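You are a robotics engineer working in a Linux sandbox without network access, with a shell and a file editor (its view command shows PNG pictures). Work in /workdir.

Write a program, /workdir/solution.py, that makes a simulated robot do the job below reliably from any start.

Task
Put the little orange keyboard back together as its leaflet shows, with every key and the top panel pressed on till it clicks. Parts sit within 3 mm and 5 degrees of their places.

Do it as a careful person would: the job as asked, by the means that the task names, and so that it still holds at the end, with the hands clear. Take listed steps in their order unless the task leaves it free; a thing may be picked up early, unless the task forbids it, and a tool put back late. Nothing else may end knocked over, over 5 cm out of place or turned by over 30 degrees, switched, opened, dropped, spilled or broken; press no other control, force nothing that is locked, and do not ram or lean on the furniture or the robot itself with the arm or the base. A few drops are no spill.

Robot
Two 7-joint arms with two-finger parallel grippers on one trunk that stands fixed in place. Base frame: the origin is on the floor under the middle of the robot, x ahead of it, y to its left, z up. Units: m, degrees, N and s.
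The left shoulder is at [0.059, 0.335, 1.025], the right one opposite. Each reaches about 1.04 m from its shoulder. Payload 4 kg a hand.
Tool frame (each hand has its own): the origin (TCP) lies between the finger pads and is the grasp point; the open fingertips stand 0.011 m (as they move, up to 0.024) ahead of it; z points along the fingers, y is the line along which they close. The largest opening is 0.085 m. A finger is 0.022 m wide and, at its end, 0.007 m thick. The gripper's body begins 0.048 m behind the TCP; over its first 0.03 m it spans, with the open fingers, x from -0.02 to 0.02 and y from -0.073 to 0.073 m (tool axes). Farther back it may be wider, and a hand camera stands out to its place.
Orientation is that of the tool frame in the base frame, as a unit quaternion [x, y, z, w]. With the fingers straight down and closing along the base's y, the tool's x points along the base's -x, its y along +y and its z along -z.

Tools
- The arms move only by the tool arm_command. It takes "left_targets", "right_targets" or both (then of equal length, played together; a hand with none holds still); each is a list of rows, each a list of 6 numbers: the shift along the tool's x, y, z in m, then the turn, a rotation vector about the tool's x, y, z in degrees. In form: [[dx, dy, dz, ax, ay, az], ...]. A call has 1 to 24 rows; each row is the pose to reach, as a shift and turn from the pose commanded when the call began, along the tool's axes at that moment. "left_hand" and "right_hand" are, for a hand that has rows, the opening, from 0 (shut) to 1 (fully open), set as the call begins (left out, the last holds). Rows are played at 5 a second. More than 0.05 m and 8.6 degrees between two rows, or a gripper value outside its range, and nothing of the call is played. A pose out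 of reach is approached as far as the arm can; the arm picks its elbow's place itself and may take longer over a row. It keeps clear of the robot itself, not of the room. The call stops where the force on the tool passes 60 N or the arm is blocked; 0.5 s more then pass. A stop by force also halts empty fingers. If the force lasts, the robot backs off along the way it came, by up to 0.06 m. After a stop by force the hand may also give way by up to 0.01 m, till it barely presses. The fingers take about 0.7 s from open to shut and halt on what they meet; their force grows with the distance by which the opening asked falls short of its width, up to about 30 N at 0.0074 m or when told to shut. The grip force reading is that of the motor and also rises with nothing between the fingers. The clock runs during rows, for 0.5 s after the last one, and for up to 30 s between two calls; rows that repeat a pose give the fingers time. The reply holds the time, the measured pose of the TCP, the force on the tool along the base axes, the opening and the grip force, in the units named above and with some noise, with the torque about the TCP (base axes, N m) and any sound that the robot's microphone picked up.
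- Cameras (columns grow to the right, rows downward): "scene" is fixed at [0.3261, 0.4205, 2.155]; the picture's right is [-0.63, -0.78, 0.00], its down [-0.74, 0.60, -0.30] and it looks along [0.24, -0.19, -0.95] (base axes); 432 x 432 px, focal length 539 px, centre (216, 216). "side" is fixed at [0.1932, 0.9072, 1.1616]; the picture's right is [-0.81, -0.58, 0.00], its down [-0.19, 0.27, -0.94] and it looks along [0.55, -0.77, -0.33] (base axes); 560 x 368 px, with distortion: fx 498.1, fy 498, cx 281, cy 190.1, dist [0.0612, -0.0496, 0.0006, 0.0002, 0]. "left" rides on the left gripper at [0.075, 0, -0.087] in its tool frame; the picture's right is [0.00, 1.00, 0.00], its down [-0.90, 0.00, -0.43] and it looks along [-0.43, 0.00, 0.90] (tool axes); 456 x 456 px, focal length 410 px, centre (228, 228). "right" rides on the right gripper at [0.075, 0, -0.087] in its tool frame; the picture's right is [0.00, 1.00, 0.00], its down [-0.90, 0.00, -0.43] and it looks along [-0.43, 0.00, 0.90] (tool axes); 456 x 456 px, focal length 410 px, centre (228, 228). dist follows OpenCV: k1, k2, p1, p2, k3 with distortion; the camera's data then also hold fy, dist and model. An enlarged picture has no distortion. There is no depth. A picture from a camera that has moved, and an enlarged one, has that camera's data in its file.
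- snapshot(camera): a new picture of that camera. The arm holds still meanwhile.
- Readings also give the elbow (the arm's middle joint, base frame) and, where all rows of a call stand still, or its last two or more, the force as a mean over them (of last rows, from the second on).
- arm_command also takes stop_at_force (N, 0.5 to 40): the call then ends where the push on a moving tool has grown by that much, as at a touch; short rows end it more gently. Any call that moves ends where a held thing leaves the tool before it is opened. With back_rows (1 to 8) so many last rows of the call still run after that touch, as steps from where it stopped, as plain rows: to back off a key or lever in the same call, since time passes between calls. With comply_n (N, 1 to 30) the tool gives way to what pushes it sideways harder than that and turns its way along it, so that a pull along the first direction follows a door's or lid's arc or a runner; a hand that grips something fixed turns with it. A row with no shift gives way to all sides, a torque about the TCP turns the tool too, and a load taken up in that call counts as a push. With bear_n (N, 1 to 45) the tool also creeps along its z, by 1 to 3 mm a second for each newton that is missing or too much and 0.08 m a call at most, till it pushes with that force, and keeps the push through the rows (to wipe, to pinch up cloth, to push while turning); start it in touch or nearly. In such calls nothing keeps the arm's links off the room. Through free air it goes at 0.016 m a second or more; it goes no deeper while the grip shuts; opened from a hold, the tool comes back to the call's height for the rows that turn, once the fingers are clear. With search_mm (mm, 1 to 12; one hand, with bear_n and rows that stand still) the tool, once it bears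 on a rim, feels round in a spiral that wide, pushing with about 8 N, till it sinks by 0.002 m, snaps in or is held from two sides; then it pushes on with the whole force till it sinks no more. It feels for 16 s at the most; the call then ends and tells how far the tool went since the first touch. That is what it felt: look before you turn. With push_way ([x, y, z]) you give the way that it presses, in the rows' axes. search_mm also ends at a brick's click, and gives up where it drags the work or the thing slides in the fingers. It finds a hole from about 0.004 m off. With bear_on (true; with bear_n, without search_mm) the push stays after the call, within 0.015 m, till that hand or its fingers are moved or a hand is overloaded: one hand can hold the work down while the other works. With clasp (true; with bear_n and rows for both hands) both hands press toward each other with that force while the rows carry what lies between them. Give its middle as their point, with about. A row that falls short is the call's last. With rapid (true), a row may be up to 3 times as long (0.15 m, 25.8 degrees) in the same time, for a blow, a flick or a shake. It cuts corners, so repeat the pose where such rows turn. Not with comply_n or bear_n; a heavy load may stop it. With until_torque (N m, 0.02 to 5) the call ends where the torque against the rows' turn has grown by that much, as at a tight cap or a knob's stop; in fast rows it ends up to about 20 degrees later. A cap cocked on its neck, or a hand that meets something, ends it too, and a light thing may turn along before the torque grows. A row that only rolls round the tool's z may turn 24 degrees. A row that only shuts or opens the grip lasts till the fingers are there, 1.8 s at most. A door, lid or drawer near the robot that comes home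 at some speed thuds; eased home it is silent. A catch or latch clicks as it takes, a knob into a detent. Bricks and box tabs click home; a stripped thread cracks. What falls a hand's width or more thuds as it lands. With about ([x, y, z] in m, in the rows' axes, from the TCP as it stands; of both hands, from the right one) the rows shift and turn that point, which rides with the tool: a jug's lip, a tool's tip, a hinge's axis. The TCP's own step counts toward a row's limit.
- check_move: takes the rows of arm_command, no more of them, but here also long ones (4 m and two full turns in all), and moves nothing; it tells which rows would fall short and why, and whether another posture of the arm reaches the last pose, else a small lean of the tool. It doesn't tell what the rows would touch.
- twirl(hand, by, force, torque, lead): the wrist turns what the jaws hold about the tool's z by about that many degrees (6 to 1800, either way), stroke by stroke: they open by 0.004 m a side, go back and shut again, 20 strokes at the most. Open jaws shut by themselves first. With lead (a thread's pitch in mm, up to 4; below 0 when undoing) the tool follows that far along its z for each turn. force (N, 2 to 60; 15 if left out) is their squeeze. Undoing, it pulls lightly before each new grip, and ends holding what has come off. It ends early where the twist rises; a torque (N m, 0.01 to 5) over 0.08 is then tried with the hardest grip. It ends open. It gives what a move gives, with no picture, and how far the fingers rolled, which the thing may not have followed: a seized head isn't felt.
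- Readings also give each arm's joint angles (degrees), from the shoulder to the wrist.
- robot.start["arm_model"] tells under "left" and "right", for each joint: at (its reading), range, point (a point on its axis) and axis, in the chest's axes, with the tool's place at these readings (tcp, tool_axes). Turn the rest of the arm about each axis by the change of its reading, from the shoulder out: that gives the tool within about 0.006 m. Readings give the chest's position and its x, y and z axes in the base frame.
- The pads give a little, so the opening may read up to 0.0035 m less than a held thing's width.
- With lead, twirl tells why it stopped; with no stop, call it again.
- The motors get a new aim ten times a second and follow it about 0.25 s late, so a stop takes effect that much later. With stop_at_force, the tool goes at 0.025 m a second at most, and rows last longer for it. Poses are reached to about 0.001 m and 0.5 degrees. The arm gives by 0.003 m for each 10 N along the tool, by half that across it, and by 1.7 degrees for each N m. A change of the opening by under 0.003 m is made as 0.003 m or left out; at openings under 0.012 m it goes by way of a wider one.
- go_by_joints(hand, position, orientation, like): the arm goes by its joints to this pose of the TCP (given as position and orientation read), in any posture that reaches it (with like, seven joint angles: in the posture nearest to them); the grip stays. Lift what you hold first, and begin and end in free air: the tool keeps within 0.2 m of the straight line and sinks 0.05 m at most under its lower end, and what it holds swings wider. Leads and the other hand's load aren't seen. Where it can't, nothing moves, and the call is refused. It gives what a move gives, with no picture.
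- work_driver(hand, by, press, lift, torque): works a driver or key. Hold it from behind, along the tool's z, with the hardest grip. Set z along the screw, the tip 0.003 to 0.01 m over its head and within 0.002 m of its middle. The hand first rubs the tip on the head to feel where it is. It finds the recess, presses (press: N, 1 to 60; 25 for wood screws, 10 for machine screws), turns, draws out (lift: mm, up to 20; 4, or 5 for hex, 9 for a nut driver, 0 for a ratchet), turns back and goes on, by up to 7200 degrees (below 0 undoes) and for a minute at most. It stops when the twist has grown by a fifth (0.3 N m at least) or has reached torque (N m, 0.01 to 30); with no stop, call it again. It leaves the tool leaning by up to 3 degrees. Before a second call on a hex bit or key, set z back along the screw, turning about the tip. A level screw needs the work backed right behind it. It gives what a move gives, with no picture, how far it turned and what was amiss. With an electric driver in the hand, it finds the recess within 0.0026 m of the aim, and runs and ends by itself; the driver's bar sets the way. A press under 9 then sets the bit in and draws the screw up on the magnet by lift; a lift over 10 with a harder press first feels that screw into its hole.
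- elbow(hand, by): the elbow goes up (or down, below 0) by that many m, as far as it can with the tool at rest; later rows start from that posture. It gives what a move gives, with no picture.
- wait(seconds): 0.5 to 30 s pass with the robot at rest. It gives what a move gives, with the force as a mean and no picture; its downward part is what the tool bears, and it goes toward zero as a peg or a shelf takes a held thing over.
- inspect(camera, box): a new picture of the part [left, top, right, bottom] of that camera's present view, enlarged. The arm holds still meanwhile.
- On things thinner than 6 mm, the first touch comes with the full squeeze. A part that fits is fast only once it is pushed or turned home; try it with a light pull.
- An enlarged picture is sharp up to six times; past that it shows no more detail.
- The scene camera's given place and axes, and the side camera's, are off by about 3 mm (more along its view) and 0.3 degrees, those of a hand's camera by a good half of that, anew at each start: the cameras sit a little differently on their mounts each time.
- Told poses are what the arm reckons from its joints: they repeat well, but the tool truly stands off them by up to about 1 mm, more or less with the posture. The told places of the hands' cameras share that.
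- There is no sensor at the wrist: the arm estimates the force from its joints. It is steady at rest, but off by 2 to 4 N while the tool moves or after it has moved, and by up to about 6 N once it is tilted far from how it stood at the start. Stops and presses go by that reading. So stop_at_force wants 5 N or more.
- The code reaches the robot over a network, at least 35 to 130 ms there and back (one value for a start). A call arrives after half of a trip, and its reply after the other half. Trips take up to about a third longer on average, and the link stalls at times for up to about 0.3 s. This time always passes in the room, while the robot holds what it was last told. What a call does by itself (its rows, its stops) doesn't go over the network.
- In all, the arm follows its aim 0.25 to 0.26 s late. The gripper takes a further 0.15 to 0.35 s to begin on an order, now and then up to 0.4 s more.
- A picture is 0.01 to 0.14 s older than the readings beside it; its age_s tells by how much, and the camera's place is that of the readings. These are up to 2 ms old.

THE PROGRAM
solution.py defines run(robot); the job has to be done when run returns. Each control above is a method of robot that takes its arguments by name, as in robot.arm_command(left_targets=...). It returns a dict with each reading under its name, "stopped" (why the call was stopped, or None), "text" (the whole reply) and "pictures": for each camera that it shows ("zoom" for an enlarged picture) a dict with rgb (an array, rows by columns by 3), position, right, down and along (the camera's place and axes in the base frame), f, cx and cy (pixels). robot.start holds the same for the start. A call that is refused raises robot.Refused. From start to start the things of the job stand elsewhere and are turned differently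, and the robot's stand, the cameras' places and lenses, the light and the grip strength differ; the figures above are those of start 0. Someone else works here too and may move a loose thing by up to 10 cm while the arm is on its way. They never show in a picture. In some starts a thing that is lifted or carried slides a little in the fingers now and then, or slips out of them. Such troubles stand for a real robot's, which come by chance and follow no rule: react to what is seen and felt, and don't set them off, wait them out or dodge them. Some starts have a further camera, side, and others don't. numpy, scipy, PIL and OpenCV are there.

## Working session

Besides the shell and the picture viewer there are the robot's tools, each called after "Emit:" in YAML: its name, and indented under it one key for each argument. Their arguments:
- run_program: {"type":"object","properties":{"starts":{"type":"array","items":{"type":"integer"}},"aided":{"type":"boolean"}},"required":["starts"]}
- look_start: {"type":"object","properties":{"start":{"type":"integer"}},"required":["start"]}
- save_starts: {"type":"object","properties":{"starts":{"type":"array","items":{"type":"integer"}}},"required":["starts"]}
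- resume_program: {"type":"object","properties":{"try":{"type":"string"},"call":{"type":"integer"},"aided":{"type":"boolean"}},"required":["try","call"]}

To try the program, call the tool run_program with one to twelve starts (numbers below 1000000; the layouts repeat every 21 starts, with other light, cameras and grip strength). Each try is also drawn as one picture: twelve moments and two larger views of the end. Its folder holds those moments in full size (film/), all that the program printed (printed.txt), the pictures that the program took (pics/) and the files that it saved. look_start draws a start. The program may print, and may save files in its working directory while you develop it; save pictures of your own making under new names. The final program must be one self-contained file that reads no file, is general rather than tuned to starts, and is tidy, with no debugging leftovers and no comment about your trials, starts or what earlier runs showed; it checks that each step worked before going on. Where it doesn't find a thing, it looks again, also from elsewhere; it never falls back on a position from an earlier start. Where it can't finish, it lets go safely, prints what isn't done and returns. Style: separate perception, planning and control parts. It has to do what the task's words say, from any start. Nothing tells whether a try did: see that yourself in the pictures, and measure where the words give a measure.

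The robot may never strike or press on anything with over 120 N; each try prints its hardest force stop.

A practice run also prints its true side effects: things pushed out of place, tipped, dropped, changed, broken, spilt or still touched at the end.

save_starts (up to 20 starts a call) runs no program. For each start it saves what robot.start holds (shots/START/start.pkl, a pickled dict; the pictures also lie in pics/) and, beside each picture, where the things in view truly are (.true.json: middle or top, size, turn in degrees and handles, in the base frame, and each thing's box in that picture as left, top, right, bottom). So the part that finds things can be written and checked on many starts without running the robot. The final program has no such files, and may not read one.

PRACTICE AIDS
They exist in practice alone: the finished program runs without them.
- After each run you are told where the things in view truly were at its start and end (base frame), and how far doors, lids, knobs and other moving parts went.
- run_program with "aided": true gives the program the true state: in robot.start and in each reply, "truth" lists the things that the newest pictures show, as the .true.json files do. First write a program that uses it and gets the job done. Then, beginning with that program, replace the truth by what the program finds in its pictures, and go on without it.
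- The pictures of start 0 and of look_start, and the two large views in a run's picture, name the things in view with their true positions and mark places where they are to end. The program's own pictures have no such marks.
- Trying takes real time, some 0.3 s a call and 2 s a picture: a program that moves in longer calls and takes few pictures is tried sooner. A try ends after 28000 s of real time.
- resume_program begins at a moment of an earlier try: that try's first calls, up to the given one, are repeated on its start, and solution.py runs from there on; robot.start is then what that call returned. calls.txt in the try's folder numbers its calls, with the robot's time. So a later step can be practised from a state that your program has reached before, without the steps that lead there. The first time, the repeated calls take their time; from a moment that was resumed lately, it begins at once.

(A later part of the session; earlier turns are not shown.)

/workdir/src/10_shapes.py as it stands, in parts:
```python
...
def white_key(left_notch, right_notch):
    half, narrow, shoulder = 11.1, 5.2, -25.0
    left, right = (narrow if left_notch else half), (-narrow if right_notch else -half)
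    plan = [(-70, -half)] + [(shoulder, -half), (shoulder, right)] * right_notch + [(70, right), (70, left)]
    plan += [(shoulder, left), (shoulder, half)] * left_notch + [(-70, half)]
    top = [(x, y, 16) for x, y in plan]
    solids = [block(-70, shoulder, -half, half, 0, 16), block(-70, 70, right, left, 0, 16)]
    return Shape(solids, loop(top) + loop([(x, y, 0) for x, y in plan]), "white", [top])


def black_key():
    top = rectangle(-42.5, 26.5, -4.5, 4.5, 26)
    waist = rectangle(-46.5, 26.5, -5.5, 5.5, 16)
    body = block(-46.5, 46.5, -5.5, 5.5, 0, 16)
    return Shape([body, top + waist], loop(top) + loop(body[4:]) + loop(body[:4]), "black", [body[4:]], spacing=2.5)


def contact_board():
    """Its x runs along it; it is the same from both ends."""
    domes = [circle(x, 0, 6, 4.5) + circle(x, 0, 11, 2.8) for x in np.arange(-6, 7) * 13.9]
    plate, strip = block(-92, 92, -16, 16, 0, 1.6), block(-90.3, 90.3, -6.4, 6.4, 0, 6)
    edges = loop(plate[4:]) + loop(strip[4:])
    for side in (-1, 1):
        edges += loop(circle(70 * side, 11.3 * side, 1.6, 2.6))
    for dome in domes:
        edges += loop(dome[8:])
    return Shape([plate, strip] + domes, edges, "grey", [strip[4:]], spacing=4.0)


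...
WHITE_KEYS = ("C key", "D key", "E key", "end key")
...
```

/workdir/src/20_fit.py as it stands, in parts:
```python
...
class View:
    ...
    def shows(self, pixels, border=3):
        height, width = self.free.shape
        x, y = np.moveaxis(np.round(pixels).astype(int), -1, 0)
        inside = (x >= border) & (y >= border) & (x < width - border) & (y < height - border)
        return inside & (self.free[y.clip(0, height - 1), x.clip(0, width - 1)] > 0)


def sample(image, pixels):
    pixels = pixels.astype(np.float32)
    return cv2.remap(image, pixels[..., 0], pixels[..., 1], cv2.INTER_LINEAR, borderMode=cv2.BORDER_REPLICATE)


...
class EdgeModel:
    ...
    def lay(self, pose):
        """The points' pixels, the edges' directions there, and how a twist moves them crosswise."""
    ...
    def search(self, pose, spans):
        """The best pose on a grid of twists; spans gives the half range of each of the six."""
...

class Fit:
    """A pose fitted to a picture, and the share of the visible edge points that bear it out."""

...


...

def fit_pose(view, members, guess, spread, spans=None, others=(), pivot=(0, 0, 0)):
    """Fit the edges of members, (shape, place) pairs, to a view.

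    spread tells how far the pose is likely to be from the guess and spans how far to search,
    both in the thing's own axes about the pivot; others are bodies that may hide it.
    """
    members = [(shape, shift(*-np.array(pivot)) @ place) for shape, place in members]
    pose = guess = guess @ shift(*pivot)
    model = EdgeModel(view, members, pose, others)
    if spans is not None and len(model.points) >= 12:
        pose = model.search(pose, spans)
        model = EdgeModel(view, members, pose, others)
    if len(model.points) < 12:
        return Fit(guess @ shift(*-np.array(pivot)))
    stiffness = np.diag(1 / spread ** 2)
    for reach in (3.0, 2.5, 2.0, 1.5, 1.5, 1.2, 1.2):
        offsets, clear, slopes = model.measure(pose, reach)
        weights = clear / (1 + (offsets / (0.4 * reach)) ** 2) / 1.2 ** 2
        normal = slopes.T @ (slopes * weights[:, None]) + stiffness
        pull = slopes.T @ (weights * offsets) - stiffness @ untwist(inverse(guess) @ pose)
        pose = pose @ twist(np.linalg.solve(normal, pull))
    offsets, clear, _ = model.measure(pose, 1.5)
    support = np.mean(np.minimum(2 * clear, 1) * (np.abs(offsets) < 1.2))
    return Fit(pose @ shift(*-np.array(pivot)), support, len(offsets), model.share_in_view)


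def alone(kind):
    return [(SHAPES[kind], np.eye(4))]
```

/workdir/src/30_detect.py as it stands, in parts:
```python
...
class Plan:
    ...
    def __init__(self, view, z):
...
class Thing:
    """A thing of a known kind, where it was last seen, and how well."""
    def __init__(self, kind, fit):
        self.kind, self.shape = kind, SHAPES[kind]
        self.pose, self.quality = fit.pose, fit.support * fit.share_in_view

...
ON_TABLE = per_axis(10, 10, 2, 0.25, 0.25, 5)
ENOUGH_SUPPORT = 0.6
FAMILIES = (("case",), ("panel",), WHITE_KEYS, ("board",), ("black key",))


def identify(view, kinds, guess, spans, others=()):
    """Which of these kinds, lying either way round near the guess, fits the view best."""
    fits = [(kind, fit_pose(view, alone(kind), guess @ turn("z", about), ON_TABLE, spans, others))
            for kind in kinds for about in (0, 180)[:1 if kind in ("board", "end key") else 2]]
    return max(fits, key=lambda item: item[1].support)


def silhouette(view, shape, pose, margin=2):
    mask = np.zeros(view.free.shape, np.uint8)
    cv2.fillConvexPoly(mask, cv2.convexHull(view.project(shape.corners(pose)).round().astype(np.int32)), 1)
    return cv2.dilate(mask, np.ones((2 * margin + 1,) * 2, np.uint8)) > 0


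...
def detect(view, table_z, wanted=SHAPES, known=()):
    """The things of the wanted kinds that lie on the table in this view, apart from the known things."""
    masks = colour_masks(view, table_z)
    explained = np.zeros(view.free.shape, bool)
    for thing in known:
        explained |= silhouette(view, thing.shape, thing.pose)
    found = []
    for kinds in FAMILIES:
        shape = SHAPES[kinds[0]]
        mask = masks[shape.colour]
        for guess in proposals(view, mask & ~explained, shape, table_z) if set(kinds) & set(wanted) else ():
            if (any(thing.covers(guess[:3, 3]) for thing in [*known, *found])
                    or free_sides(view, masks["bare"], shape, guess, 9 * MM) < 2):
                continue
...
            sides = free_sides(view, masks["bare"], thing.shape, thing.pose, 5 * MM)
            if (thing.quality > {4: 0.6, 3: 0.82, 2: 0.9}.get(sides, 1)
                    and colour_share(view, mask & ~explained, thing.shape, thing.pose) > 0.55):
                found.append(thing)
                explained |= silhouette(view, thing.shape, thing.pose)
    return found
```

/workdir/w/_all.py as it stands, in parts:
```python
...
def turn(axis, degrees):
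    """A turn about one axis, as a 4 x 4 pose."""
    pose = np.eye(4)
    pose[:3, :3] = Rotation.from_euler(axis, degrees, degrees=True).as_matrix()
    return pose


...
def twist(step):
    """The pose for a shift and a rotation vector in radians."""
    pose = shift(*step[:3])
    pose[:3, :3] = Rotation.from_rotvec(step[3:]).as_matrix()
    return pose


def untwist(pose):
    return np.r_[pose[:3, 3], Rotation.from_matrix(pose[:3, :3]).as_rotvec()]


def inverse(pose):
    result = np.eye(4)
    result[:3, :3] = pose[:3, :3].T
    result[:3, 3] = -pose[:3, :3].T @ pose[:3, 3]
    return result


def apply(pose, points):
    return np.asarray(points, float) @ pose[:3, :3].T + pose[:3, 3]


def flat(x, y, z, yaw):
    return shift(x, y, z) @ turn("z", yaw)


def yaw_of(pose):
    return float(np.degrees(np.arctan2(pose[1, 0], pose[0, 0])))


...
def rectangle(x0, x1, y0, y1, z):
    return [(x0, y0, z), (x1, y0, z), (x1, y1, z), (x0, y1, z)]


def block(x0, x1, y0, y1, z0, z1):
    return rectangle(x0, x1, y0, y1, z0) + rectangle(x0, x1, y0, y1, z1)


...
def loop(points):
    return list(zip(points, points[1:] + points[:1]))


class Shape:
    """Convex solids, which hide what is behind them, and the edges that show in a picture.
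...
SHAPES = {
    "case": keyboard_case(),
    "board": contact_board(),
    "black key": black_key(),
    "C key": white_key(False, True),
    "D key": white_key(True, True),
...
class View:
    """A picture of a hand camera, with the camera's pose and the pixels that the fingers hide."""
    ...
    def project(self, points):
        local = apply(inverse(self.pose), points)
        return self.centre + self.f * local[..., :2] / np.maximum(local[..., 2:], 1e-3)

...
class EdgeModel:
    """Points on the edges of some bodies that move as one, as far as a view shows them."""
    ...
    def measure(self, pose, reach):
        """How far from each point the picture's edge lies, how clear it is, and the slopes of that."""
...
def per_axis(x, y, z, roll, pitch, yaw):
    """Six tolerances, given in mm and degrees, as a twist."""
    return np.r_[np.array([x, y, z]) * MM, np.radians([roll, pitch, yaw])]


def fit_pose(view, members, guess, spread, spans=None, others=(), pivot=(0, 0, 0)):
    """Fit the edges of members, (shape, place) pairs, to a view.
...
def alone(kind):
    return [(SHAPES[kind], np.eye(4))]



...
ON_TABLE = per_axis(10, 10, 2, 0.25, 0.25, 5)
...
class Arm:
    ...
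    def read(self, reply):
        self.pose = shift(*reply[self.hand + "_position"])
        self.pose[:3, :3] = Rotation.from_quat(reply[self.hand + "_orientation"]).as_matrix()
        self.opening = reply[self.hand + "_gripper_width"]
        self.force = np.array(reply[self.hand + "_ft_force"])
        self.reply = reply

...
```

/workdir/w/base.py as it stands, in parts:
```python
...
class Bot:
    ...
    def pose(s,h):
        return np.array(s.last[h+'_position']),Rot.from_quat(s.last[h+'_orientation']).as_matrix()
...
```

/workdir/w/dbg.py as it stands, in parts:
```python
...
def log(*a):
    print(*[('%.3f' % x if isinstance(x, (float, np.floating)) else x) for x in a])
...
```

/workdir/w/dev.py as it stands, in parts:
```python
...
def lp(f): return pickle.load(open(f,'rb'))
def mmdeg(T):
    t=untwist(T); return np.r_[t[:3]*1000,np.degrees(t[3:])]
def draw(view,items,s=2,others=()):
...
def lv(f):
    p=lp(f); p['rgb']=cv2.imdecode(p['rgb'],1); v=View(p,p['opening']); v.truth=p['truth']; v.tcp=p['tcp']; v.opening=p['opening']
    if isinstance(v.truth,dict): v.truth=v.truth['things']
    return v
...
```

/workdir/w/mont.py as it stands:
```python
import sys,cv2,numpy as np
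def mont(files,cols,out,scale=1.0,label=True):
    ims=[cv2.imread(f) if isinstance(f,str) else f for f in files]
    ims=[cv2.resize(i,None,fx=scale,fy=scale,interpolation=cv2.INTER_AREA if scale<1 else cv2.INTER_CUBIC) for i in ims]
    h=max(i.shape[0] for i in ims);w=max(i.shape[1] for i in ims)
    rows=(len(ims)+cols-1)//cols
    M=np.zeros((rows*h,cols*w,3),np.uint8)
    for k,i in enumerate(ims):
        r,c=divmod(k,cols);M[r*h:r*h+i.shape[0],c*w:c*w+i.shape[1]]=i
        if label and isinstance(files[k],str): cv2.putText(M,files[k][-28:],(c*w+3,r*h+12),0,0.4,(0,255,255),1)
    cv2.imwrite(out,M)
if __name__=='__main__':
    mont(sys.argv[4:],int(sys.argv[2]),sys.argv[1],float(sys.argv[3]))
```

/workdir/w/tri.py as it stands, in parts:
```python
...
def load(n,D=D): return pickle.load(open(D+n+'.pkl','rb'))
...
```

View /workdir/w/a.png

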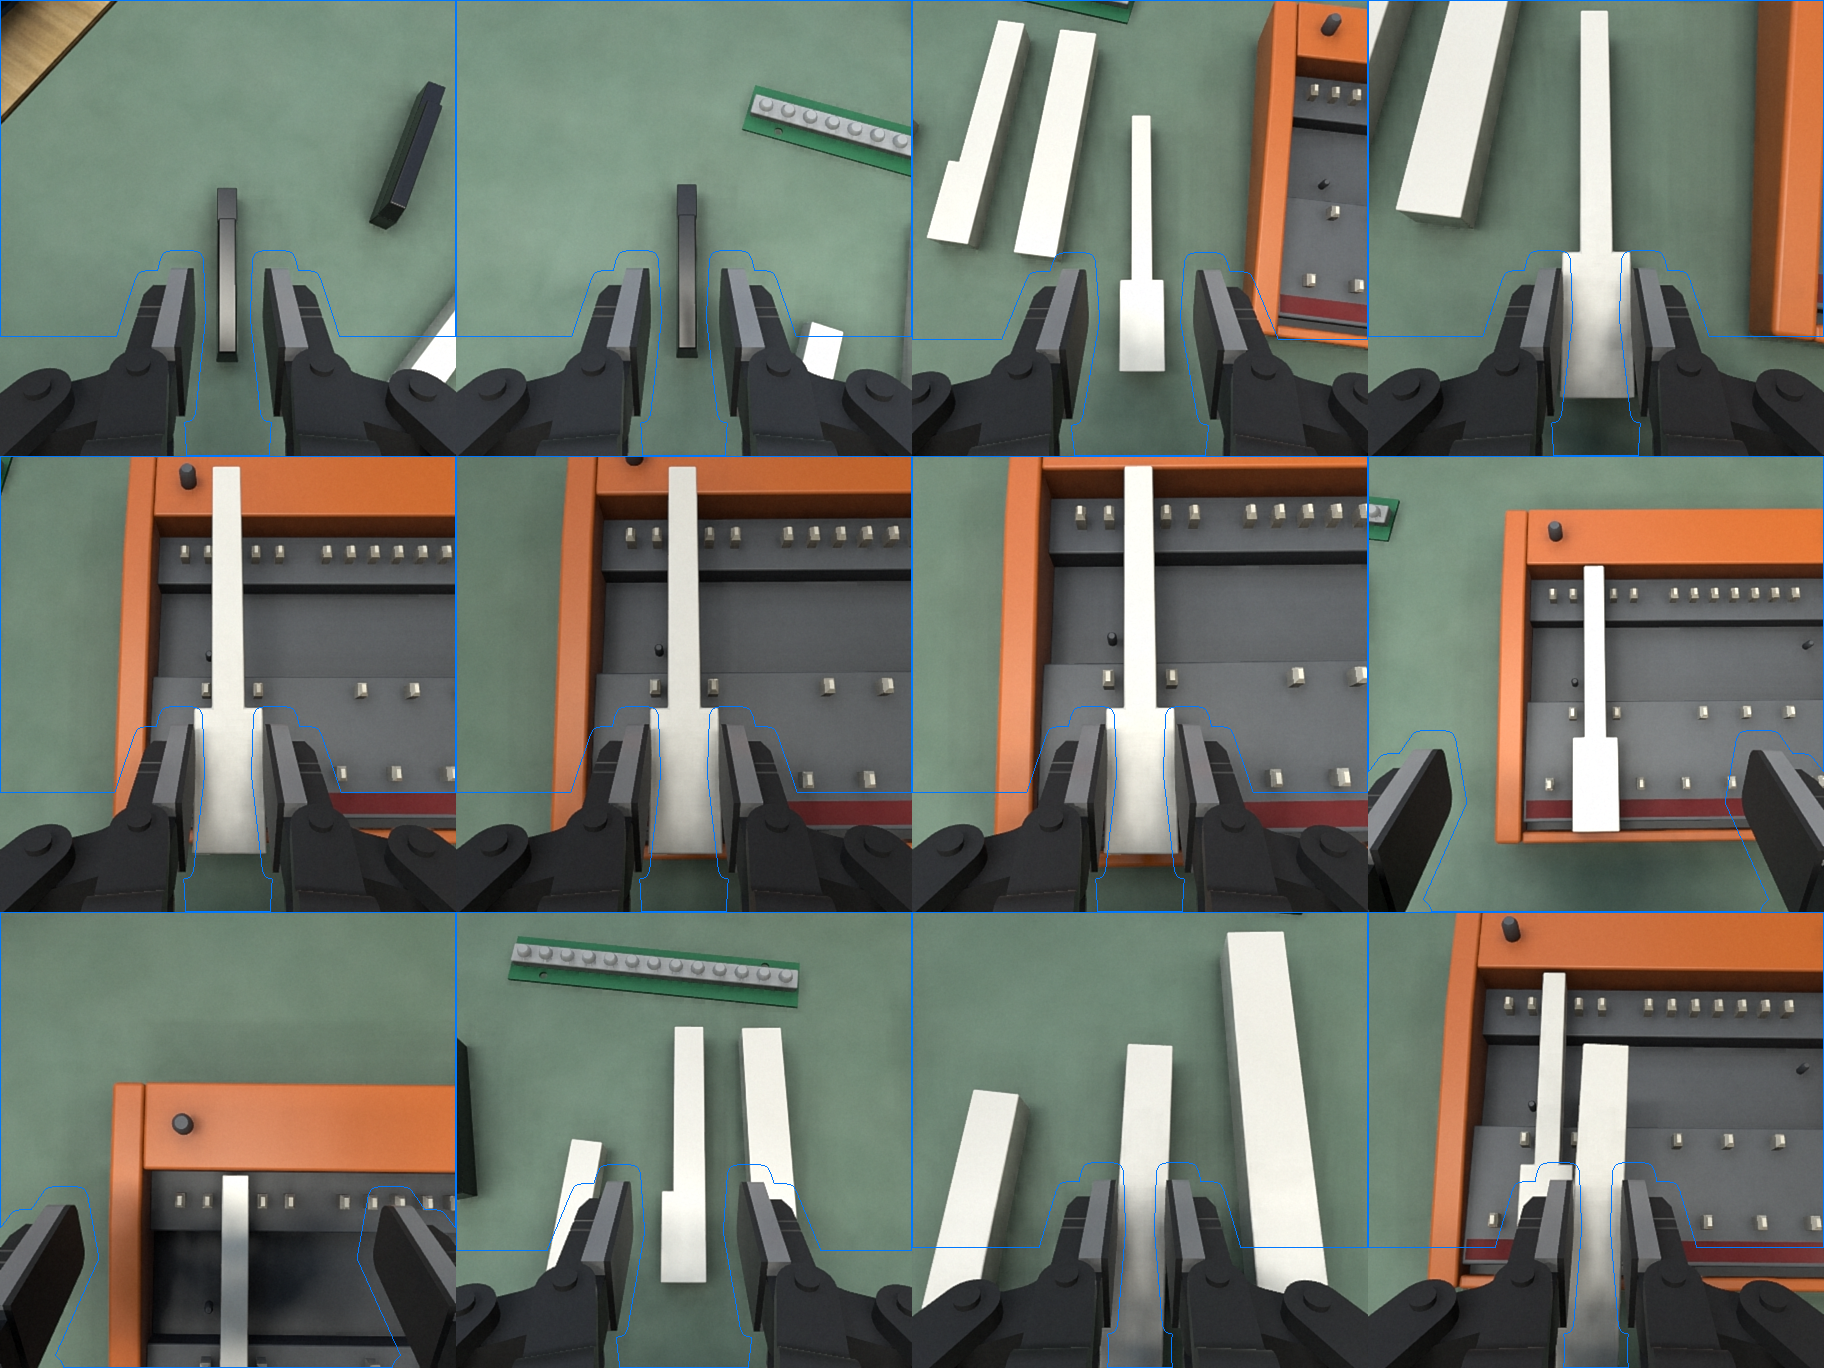

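```bash
cd /workdir/w; rm -f a.png; python3 - <<'EOF'
from dev import *
ims=[]
for n,P in ((6,flat(.6146,.5241,.740,35.4)),(14,flat(.7346,.477,.74,10.6))):
    v=lv(f'../runs/012_start1/v{n:03d}.pkl')
    ims.append(cv2.resize(np.clip(255*(v.rgb[170:380,195:265,::-1]/255)**0.6,0,255).astype(np.uint8),None,fx=5,fy=5,interpolation=cv2.INTER_CUBIC))
    for a in (0,180):
        f=fit_pose(v,alone('black key'),P@turn('z',a),ON_TABLE,per_axis(8,8,0,0,0,3)); print(n,a,f.support,mmdeg(inverse(P)@f.pose))
        ims.append(draw(v,[(alone('black key'),f.pose)],5)[850:1900,975:1325])
mont(ims,6,'a.png')
EOF
```

```text
6 0 0.80136985 [ 0.08 -1.01 -2.41 -0.08 -0.02 -0.11]
6 180 0.8630137 [ -0.95  -0.93   0.92  -0.     0.12 179.64]
14 0 0.96198136 [ 0.   -0.71 -2.27  0.09 -0.02 -0.11]
14 180 0.88146573 [ -0.76  -0.7    0.5   -0.02  -0.11 179.87]
```

View /workdir/w/a.png

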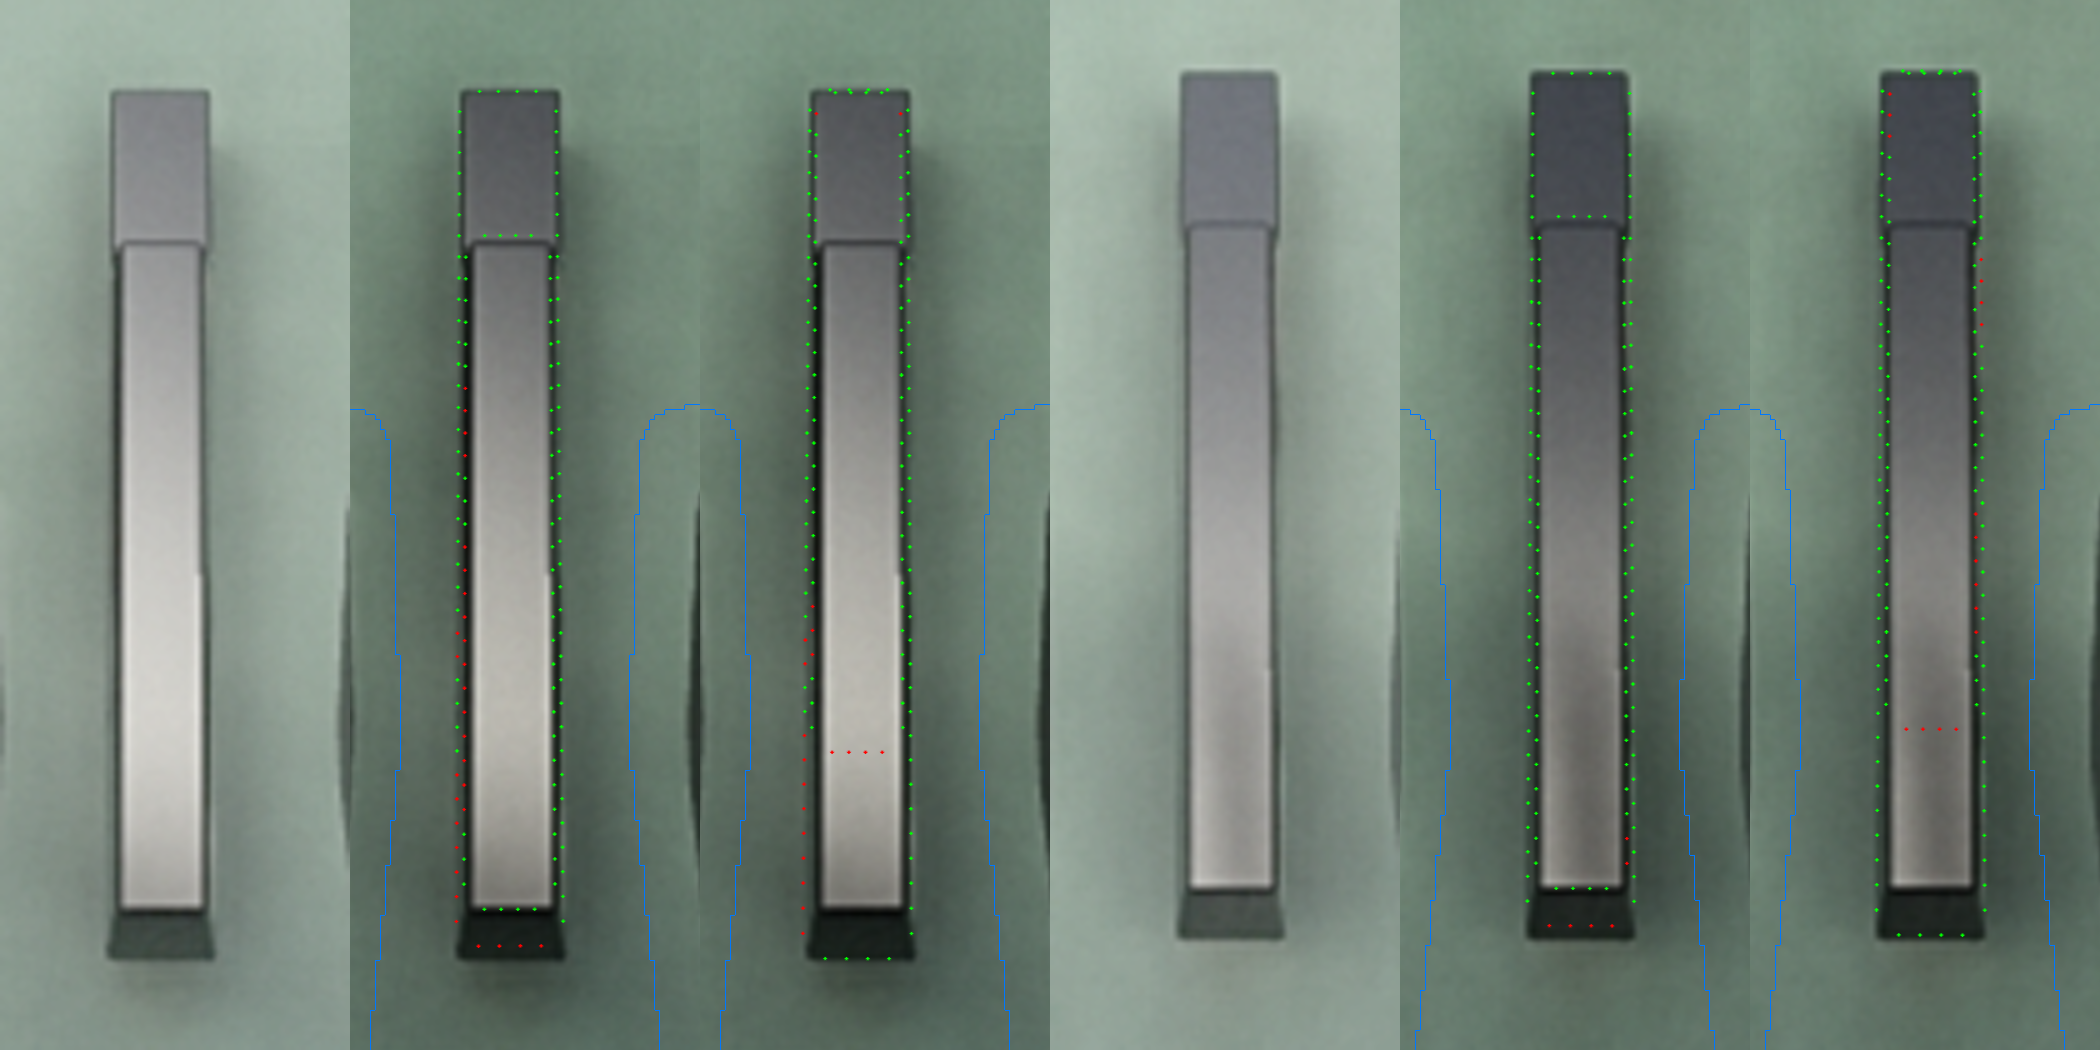

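```bash
cd /workdir/w; rm -f a.png; python3 mont.py a.png 4 1 ../runs/006_start0/K_side.png ../runs/006_start0/K_under2.png ../runs/006_start0/K_own.png ../runs/004_start0/k0_z.png ../runs/004_start0/k1_z.png ../runs/004_start0/k2_z.png ../runs/006_start0/C_side.png ../runs/006_start0/C_under2.png
```

```text
(no output)
```

View /workdir/w/a.png

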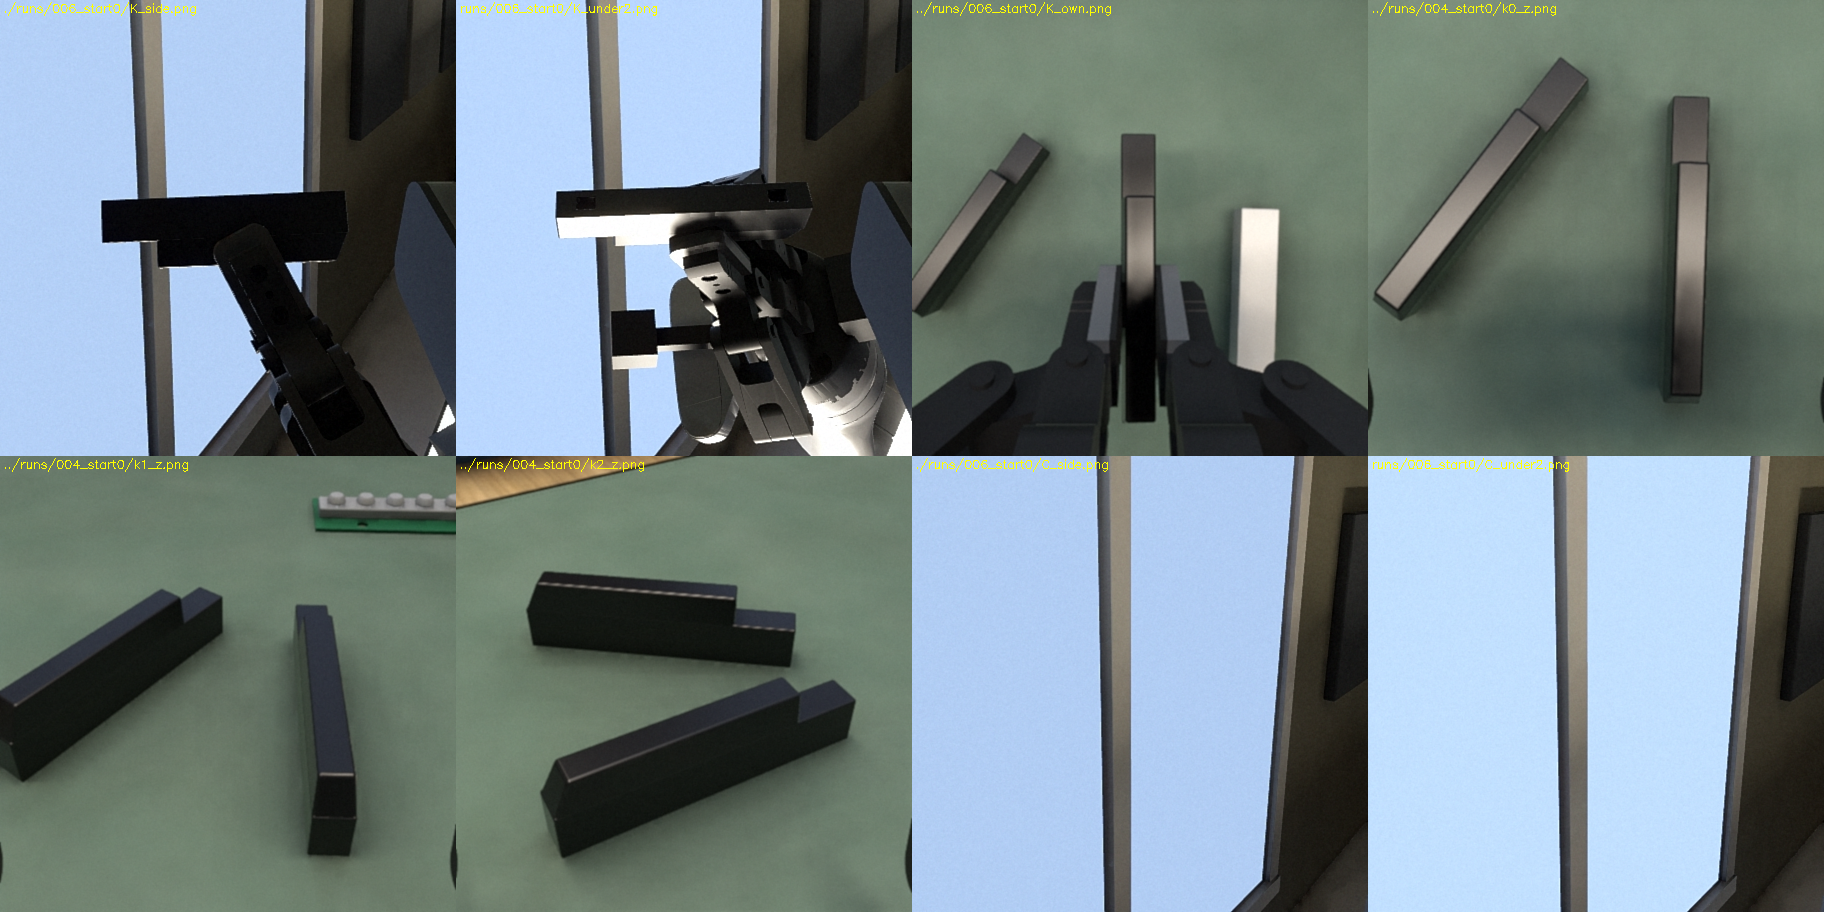

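```bash
cd /workdir/w; rm -f a.png; cat >> dev.py <<'EOF'
def optshape(mk,q,obs,iters=5,prior=1.0,spread=None,reach=2.5):
    q=np.array(q,float);n=len(q);q0=q.copy(); spread=ON_TABLE if spread is None else spread
    obs=[(v,P,P) for v,P in obs]
    for it in range(iters):
        sh=mk(q); D=[]
        for i in range(n):
            s2=mk(q+np.eye(n)[i]*0.002); s3=mk(q-np.eye(n)[i]*0.002)
            D.append((s2.points-sh.points)/0.002 if len(s2.points)==len(sh.points) else (sh.points-s3.points)/0.002)
        A=np.eye(n)*prior;b=prior*(q0-q);R=[];SU=[]
        for j,(v,P,P0) in enumerate(obs):
            f=fit_pose(v,[(sh,np.eye(4))],flat(P[0,3],P[1,3],P0[2,3],yaw_of(P)),spread); P=f.pose; obs[j]=(v,P,P0); SU.append(f.support)
            m=EdgeModel(v,[(sh,np.eye(4))],P); o,c,S=m.measure(P,reach)
            idx=[np.argmin(np.linalg.norm(sh.points-p,axis=1)) for p in m.points]
            J=np.stack([(S[:,:3]*d[idx]).sum(1) for d in D],1); w=c/(1+(o/0.8)**2)
            N=S.T@(S*w[:,None])+np.diag(1/spread**2); K=S.T@(J*w[:,None]); Ni=np.linalg.inv(N)
            A+=J.T@(J*w[:,None])-K.T@Ni@K; b+=J.T@(w*o)-K.T@Ni@(S.T@(w*o)-untwist(inverse(flat(P[0,3],P[1,3],P0[2,3],yaw_of(P)))@P)/spread**2); R.append(np.sqrt(np.average(o**2,weights=c)))
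        q=q+np.linalg.solve(A,b); print(q,'rms %.2f sup %.2f z %.1f'%(np.mean(R),np.mean(SU),np.mean([(P[2,3]-P0[2,3]) for v,P,P0 in obs])*1000))
    return q,[(v,P) for v,P,_ in obs]
EOF
python3 - <<'EOF'
from dev import *
def mk(q):
    L,W,zw,zt,tw,xf,xs,H=q
    top=rectangle(xf,xs,-tw,tw,H); waist=rectangle(-L,xs,-W,W,zw); body=block(-L,L,-W,W,0,zw); tail=rectangle(xs,L,-W,W,zt)
    e=loop(top)+loop(tail)[:3]+loop(body[:4])+[loop(waist)[k] for k in(0,2,3)]+list(zip(top,waist))+[(body[k],body[k+4]) for k in range(4)]
    return Shape([body,top+waist,block(xs,L,-W,W,0,zt)],e,'black',[body[4:]],spacing=2.5)
q=[46.5,5.5,15.5,15.6,4.3,-41.5,26.3,26]
SHAPES['black key']=mk(q)
obs=[]
for n,P in ((6,flat(.6146,.5241,.741,35.4)),(14,flat(.7346,.477,.741,10.6))):
    obs.append((lv(f'../runs/012_start1/v{n:03d}.pkl'),P))
for nm in ('k0_z','k1_z','k2_z','k0','k1','k2'):
    v=View(lp(f'../runs/004_start0/{nm}.pkl'),0.085)
    if '_z' in nm: v.free[:]=1
    for P in (flat(.733,.482,.74,-2),flat(.751,.545,.74,-38)): obs.append((v,P))
obs=[(v,flat(*fit_pose(v,alone('black key'),P,ON_TABLE,per_axis(6,6,0,0,0,2)).pose[:2,3],P[2,3],yaw_of(P))) for v,P in obs]
q,obs=optshape(mk,q,obs,6,reach=2)
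sh=mk(q); ims=[]
for v,P in obs[:8]:
    c=v.project(apply(P,(0,0,0.013)))*3; im=cv2.copyMakeBorder(draw(v,[([(sh,np.eye(4))],P)],3),500,500,500,500,0)
    ims.append(im[int(c[1])+50:int(c[1])+950,int(c[0])+50:int(c[0])+950]); print(mmdeg(P))
mont(ims,4,'a.png',0.55)
EOF
```

```text
[ 46.36   5.44  15.09  15.44   4.22 -41.36  25.93  25.72] rms 0.76 sup 0.82 z -1.1
[ 46.44   5.42  14.7   15.3    4.19 -41.44  25.92  25.35] rms 0.64 sup 0.85 z -0.4
[ 46.45   5.4   14.52  15.29   4.18 -41.49  25.91  25.24] rms 0.55 sup 0.88 z -0.3
[ 46.45   5.39  14.48  15.3    4.18 -41.54  25.9   25.21] rms 0.56 sup 0.88 z -0.2
[ 46.45   5.39  14.47  15.29   4.18 -41.58  25.87  25.19] rms 0.57 sup 0.88 z -0.2
[ 46.44   5.39  14.5   15.29   4.18 -41.61  25.86  25.18] rms 0.58 sup 0.88 z -0.2
[614.83 522.83 740.63   0.01  -0.01  35.39]
[734.13 476.27 740.92   0.01  -0.01  10.42]
[733.1  482.71 740.01   0.12   0.02  -1.97]
[751.6  544.76 740.41  -0.1    0.02 -37.71]
[732.86 482.63 740.65   0.22   0.14  -1.99]
[751.3  544.73 740.12   0.07  -0.02 -37.59]
[732.38 482.97 739.85  -0.04   0.06  -1.63]
[751.29 545.84 739.65   0.13  -0.07 -37.98]
```

View /workdir/w/a.png

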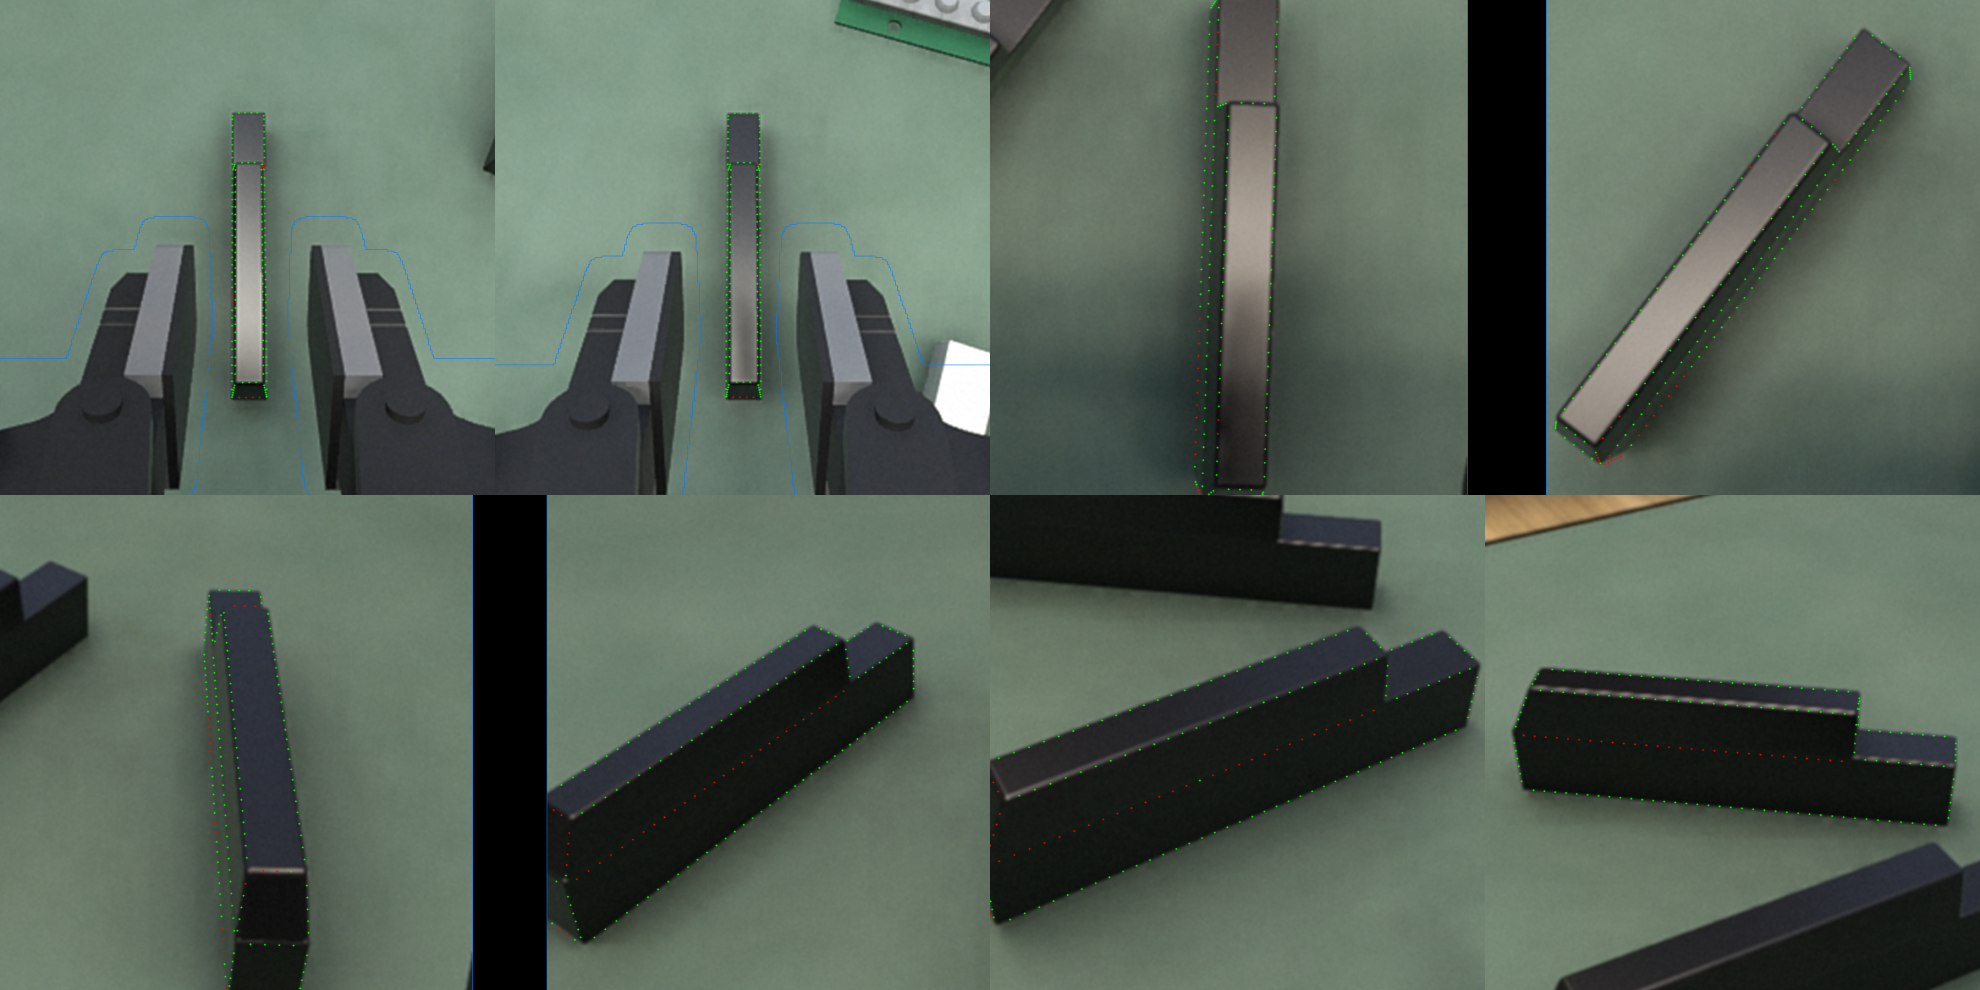

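```bash
cd /workdir; python3 - <<'EOF'
s=open('src/10_shapes.py').read()
a=s.index('def black_key'); b=s.index('def contact_board')
s=s[:a]+'''def black_key():
    top, waist = rectangle(-41.6, 25.9, -4.2, 4.2, 25.9), rectangle(-46.6, 25.9, -5.4, 5.4, 15.2)
    body, tail = block(-46.6, 46.6, -5.4, 5.4, 0.7, 15.2), block(25.9, 46.6, -5.4, 5.4, 0.7, 16)
    edges = loop(top) + loop(tail[4:])[:3] + loop(body[:4]) + loop(waist)[:1] + loop(waist)[2:]
    return Shape([body, tail, top + waist], edges, "black", [body[4:]], spacing=2.5)


'''+s[b:]
open('src/10_shapes.py','w').write(s)
s=open('src/20_fit.py').read()
s=s.replace('''    support = np.mean(np.minimum(2 * clear, 1) * (np.abs(offsets) < 1.2))
''','''    weights = np.bincount(model.numbers)[model.numbers] ** -EXPO
    support = np.average(np.minimum(2 * clear, 1) * (np.abs(offsets) < 1.2), weights=weights)
''').replace("class Fit:","EXPO=0.5\nclass Fit:")
open('src/20_fit.py','w').write(s)
EOF
cd w; cat > t4.py <<'EOF'
import dev
from dev import *
files=sorted(glob.glob('../runs/011_start1/v*.pkl'))+[f'../runs/012_start1/v{n:03d}.pkl' for n in (1,2,3,4,5,6,14,22)]
T=json.load(open('/workdir/shots/1/pics/000_scene.true.json'))['things']
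KIND={(0.728,-0.119):'C key',(0.707,-0.217):'D key',(0.669,-0.166):'E key',(0.727,-0.068):'D key',(0.648,0.406):'C key',(0.716,0.349):'E key',(0.665,0.248):'D key',(0.715,0.303):'end key'}
for ex in (0,0.5,0.8,1.0):
    dev.EXPO=ex; R={'b':[],'w':[]}
    for fn in files:
        v=lv(fn)
        for x in T:
            if 'key' not in x['name'].split(): continue
            k=KIND.get(tuple(x['centre'][:2]),'black key'); P=flat(*x['centre'][:2],0.74,x['yaw']+90)
            if v.shows(v.project(apply(P,SHAPES[k].points))).mean()<0.97: continue
            S={(kk,a):fit_pose(v,alone(kk),P@turn('z',a),ON_TABLE,per_axis(6,6,0,0,0,2)).support for kk in (WHITE_KEYS if k!='black key' else [k]) for a in (0,180) if not(kk=='end key' and a)}
            t=S.pop((k,0)); R[k[0] if k[0]=='b' else 'w'].append((t,t-max(S.values())))
    for k,r in R.items(): r=np.array(r); print(ex,k,len(r),np.percentile(r[:,0],[0,10,50]),np.sort(r[:,1])[:8],np.median(r[:,1]).round(2))
EOF
python3 t4.py
```

```text
0 b 21 [0.83 0.91 0.96] [-0.01 -0.01  0.04  0.04  0.04  0.05  0.05  0.05] 0.06
0 w 42 [0.71 0.86 0.96] [-0.01  0.02  0.02  0.03  0.03  0.04  0.04  0.05] 0.13
0.5 b 21 [0.87 0.91 0.97] [0.05 0.05 0.06 0.08 0.09 0.1  0.1  0.1 ] 0.12
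0.5 w 42 [0.76 0.87 0.95] [-0.03 -0.03 -0.    0.    0.03  0.03  0.03  0.03] 0.11
0.8 b 21 [0.89 0.92 0.97] [0.06 0.08 0.11 0.11 0.13 0.14 0.15 0.16] 0.17
0.8 w 42 [0.78 0.87 0.95] [-0.06 -0.05 -0.02 -0.01  0.    0.02  0.03  0.03] 0.09
1.0 b 21 [0.89 0.91 0.97] [0.07 0.09 0.14 0.16 0.17 0.18 0.19 0.19] 0.19
1.0 w 42 [0.78 0.84 0.95] [-0.08 -0.07 -0.04 -0.01 -0.01  0.01  0.02  0.02] 0.07
```

```bash
cd /workdir; python3 - <<'EOF'
s=open('src/10_shapes.py').read()
s=s.replace('''    return Shape(solids, loop(top) + loop([(x, y, 0) for x, y in plan]), "white", [top])''','''    return Shape(solids, loop(top), "white", [top], spacing=2.0)''')
open('src/10_shapes.py','w').write(s)
s=open('src/20_fit.py').read()
s=s.replace("EXPO=0.5\n","").replace("** -EXPO","** -0.6")
open('src/20_fit.py','w').write(s)
s=open('src/30_detect.py').read()
s=s.replace('''def identify(view''','''def brightness_step(view, shape, pose):
    """How much brighter the picture is just inside a white key's outline than just outside."""
    pixels, _, outward, _ = EdgeModel(view, [(shape, np.eye(4))], pose).lay(pose)
    inside, outside = (sample(view.smooth, pixels[None] + side * outward).mean(2) + 20 for side in (-1.5, 1.5))
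    return np.mean(np.minimum(np.log(inside / outside), 0.4))


def identify(view''')
open('src/30_detect.py','w').write(s)
EOF
cd w; sed -i 's/for ex in (0,0.5,0.8,1.0):/for ex in (0,):/; s/S={(kk,a):fit_pose(v,alone(kk),P@turn(.z.,a),ON_TABLE,per_axis(6,6,0,0,0,2)).support for/S={(kk,a):sc(v,kk,fit_pose(v,alone(kk),P@turn("z",a),ON_TABLE,per_axis(6,6,0,0,0,2))) for/' t4.py; sed -i '2a def sc(v,k,f): return f.support if k=="black key" else brightness_step(v,SHAPES[k],f.pose)' t4.py; python3 t4.py;  sed -i '3s/.*/def sc(v,k,f): return f.support/' t4.py; python3 t4.py
```

```text
0 b 21 [0.87 0.92 0.97] [0.05 0.07 0.07 0.09 0.1  0.11 0.11 0.12] 0.13
0 w 42 [0.4 0.4 0.4] [0.08 0.08 0.08 0.08 0.08 0.09 0.09 0.1 ] 0.13
0 b 21 [0.87 0.92 0.97] [0.05 0.07 0.07 0.09 0.1  0.11 0.11 0.12] 0.13
0 w 42 [0.97 1.   1.  ] [0.   0.   0.02 0.04 0.06 0.06 0.06 0.06] 0.17
```

```bash
cd /workdir; python3 - <<'EOF'
s=open('src/20_fit.py').read()
a=s.index('def fit_pose'); b=s.index('def alone')
s=s[:a]+'''def fit_pose(view, members, guess, spread, spans=None, others=(), axes=np.eye(4)):
    """Fit the edges of members, (shape, place) pairs, to a view.

    spread tells how far the pose is likely to be from the guess and spans how far to search,
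    both along the axes, which are given in the thing's own; others are bodies that may hide it.
    """
    members = [(shape, inverse(axes) @ place) for shape, place in members]
    pose = guess = guess @ axes
    model = EdgeModel(view, members, pose, others)
    if spans is not None and len(model.points) >= 12:
        pose = model.search(pose, spans)
        model = EdgeModel(view, members, pose, others)
    if len(model.points) < 12:
        return Fit(guess @ inverse(axes))
    stiffness = np.diag(1 / spread ** 2)
    for reach in (3.0, 2.5, 2.0, 1.5, 1.5, 1.2, 1.2):
        offsets, clear, slopes = model.measure(pose, reach)
        weights = clear / (1 + (offsets / (0.4 * reach)) ** 2) / 1.2 ** 2
        normal = slopes.T @ (slopes * weights[:, None]) + stiffness
        pull = slopes.T @ (weights * offsets) - stiffness @ untwist(inverse(guess) @ pose)
        pose = pose @ twist(np.linalg.solve(normal, pull))
    offsets, clear, _ = model.measure(pose, 1.5)
    weights = np.bincount(model.numbers)[model.numbers] ** -0.6
    support = np.average(np.minimum(2 * clear, 1) * (np.abs(offsets) < 1.2), weights=weights)
    return Fit(pose @ inverse(axes), support, model.share_in_view)


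'''+s[b:]
s=s.replace('''    def __init__(self, pose, support=0.0, count=0, share_in_view=0.0):
        self.pose, self.support, self.count, self.share_in_view = pose, support, count, share_in_view''','''    def __init__(self, pose, support=0.0, share_in_view=0.0):
        self.pose, self.support, self.share_in_view = pose, support, share_in_view''')
open('src/20_fit.py','w').write(s)
s=open('src/30_detect.py').read()
a=s.index('def brightness_step'); b=s.index('def silhouette')
s=s[:a]+'''def brightness_step(view, shape, pose):
    """The share of a white key's outline at which the picture is clearly brighter inside than outside."""
    model = EdgeModel(view, [(shape, np.eye(4))], pose)
    if len(model.points) == 0:
        return 0.0
    pixels, _, outward, _ = model.lay(pose)
    inside, outside = (sample(view.smooth, pixels[None] + side * outward).mean(2) + 20 for side in (-1.5, 1.5))
    return np.mean(np.minimum(np.log(inside / outside) / 0.3, 1))


def identify(view, kinds, guess, spans):
    """The thing of one of these kinds, lying either way round near the guess, that fits the view best."""
    things = []
    for kind in kinds:
        for about in (0, 180)[:1 if kind in ("board", "end key") else 2]:
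            fit = fit_pose(view, alone(kind), guess @ turn("z", about), ON_TABLE, spans)
            if kind in WHITE_KEYS:
                fit.support = (fit.support + 2 * brightness_step(view, SHAPES[kind], fit.pose)) / 3
            things.append(Thing(kind, fit))
    return max(things, key=lambda thing: thing.support)


'''+s[b:]
s=s.replace("self.pose, self.quality = fit.pose, fit.support * fit.share_in_view","self.pose, self.support, self.quality = fit.pose, fit.support, fit.support * fit.share_in_view")
s=s.replace('thing = Thing(*identify(view, kinds, guess, per_axis(24 if shape.colour == "orange" else 14, 8, 0, 0, 0, 4)))','thing = identify(view, kinds, guess, per_axis(24 if shape.colour == "orange" else 14, 8, 0, 0, 0, 4))')
s=s.replace("ENOUGH_SUPPORT = 0.6\n","")
open('src/30_detect.py','w').write(s)
EOF
cd w; rm -f a.png; python3 t3.py ../runs/011_start1/v*.pkl 0 1 2 3 4 5 6 7 8 9 10 11 12 13 14 15 16 17 18 19
```

```text
1left [('FP', 'black key', [0.82, 0.32], (0.73))]
1right [('YAW', 'black key', 180, (0.99))]
2right [('MISS', 'black key', (0.86))]
3left [('MISS', 'board', (0.89))]
4left [('FP', 'board', [0.86, 0.28], (0.6))]
7left [('FP', 'board', [0.83, 0.28], (0.63))]
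8right [('MISS', 'black key', (1.0))]
9left [('FP', 'board', [0.83, 0.3], (0.61))]
12right [('FP', 'black key', [0.91, 0.01], (0.74))]
13left [('MISS', 'black key', (1.0))]
14left [('FP', 'black key', [0.91, 0.11], (0.61))]
18left [('MISS', 'case', (0.91))]
19left [('MISS', 'case', (0.89))]
243 6 6 [2.16 1.58] 2.2540931151463437 {'black key': array([0.66, 0.81, 0.91]), 'white': array([0.85, 1.  , 1.  ]), 'case': array([0.87, 0.88, 0.91]), 'board': array([0.85, 0.87, 0.94]), 'panel': array([0.92, 0.96, 1.  ])}
```

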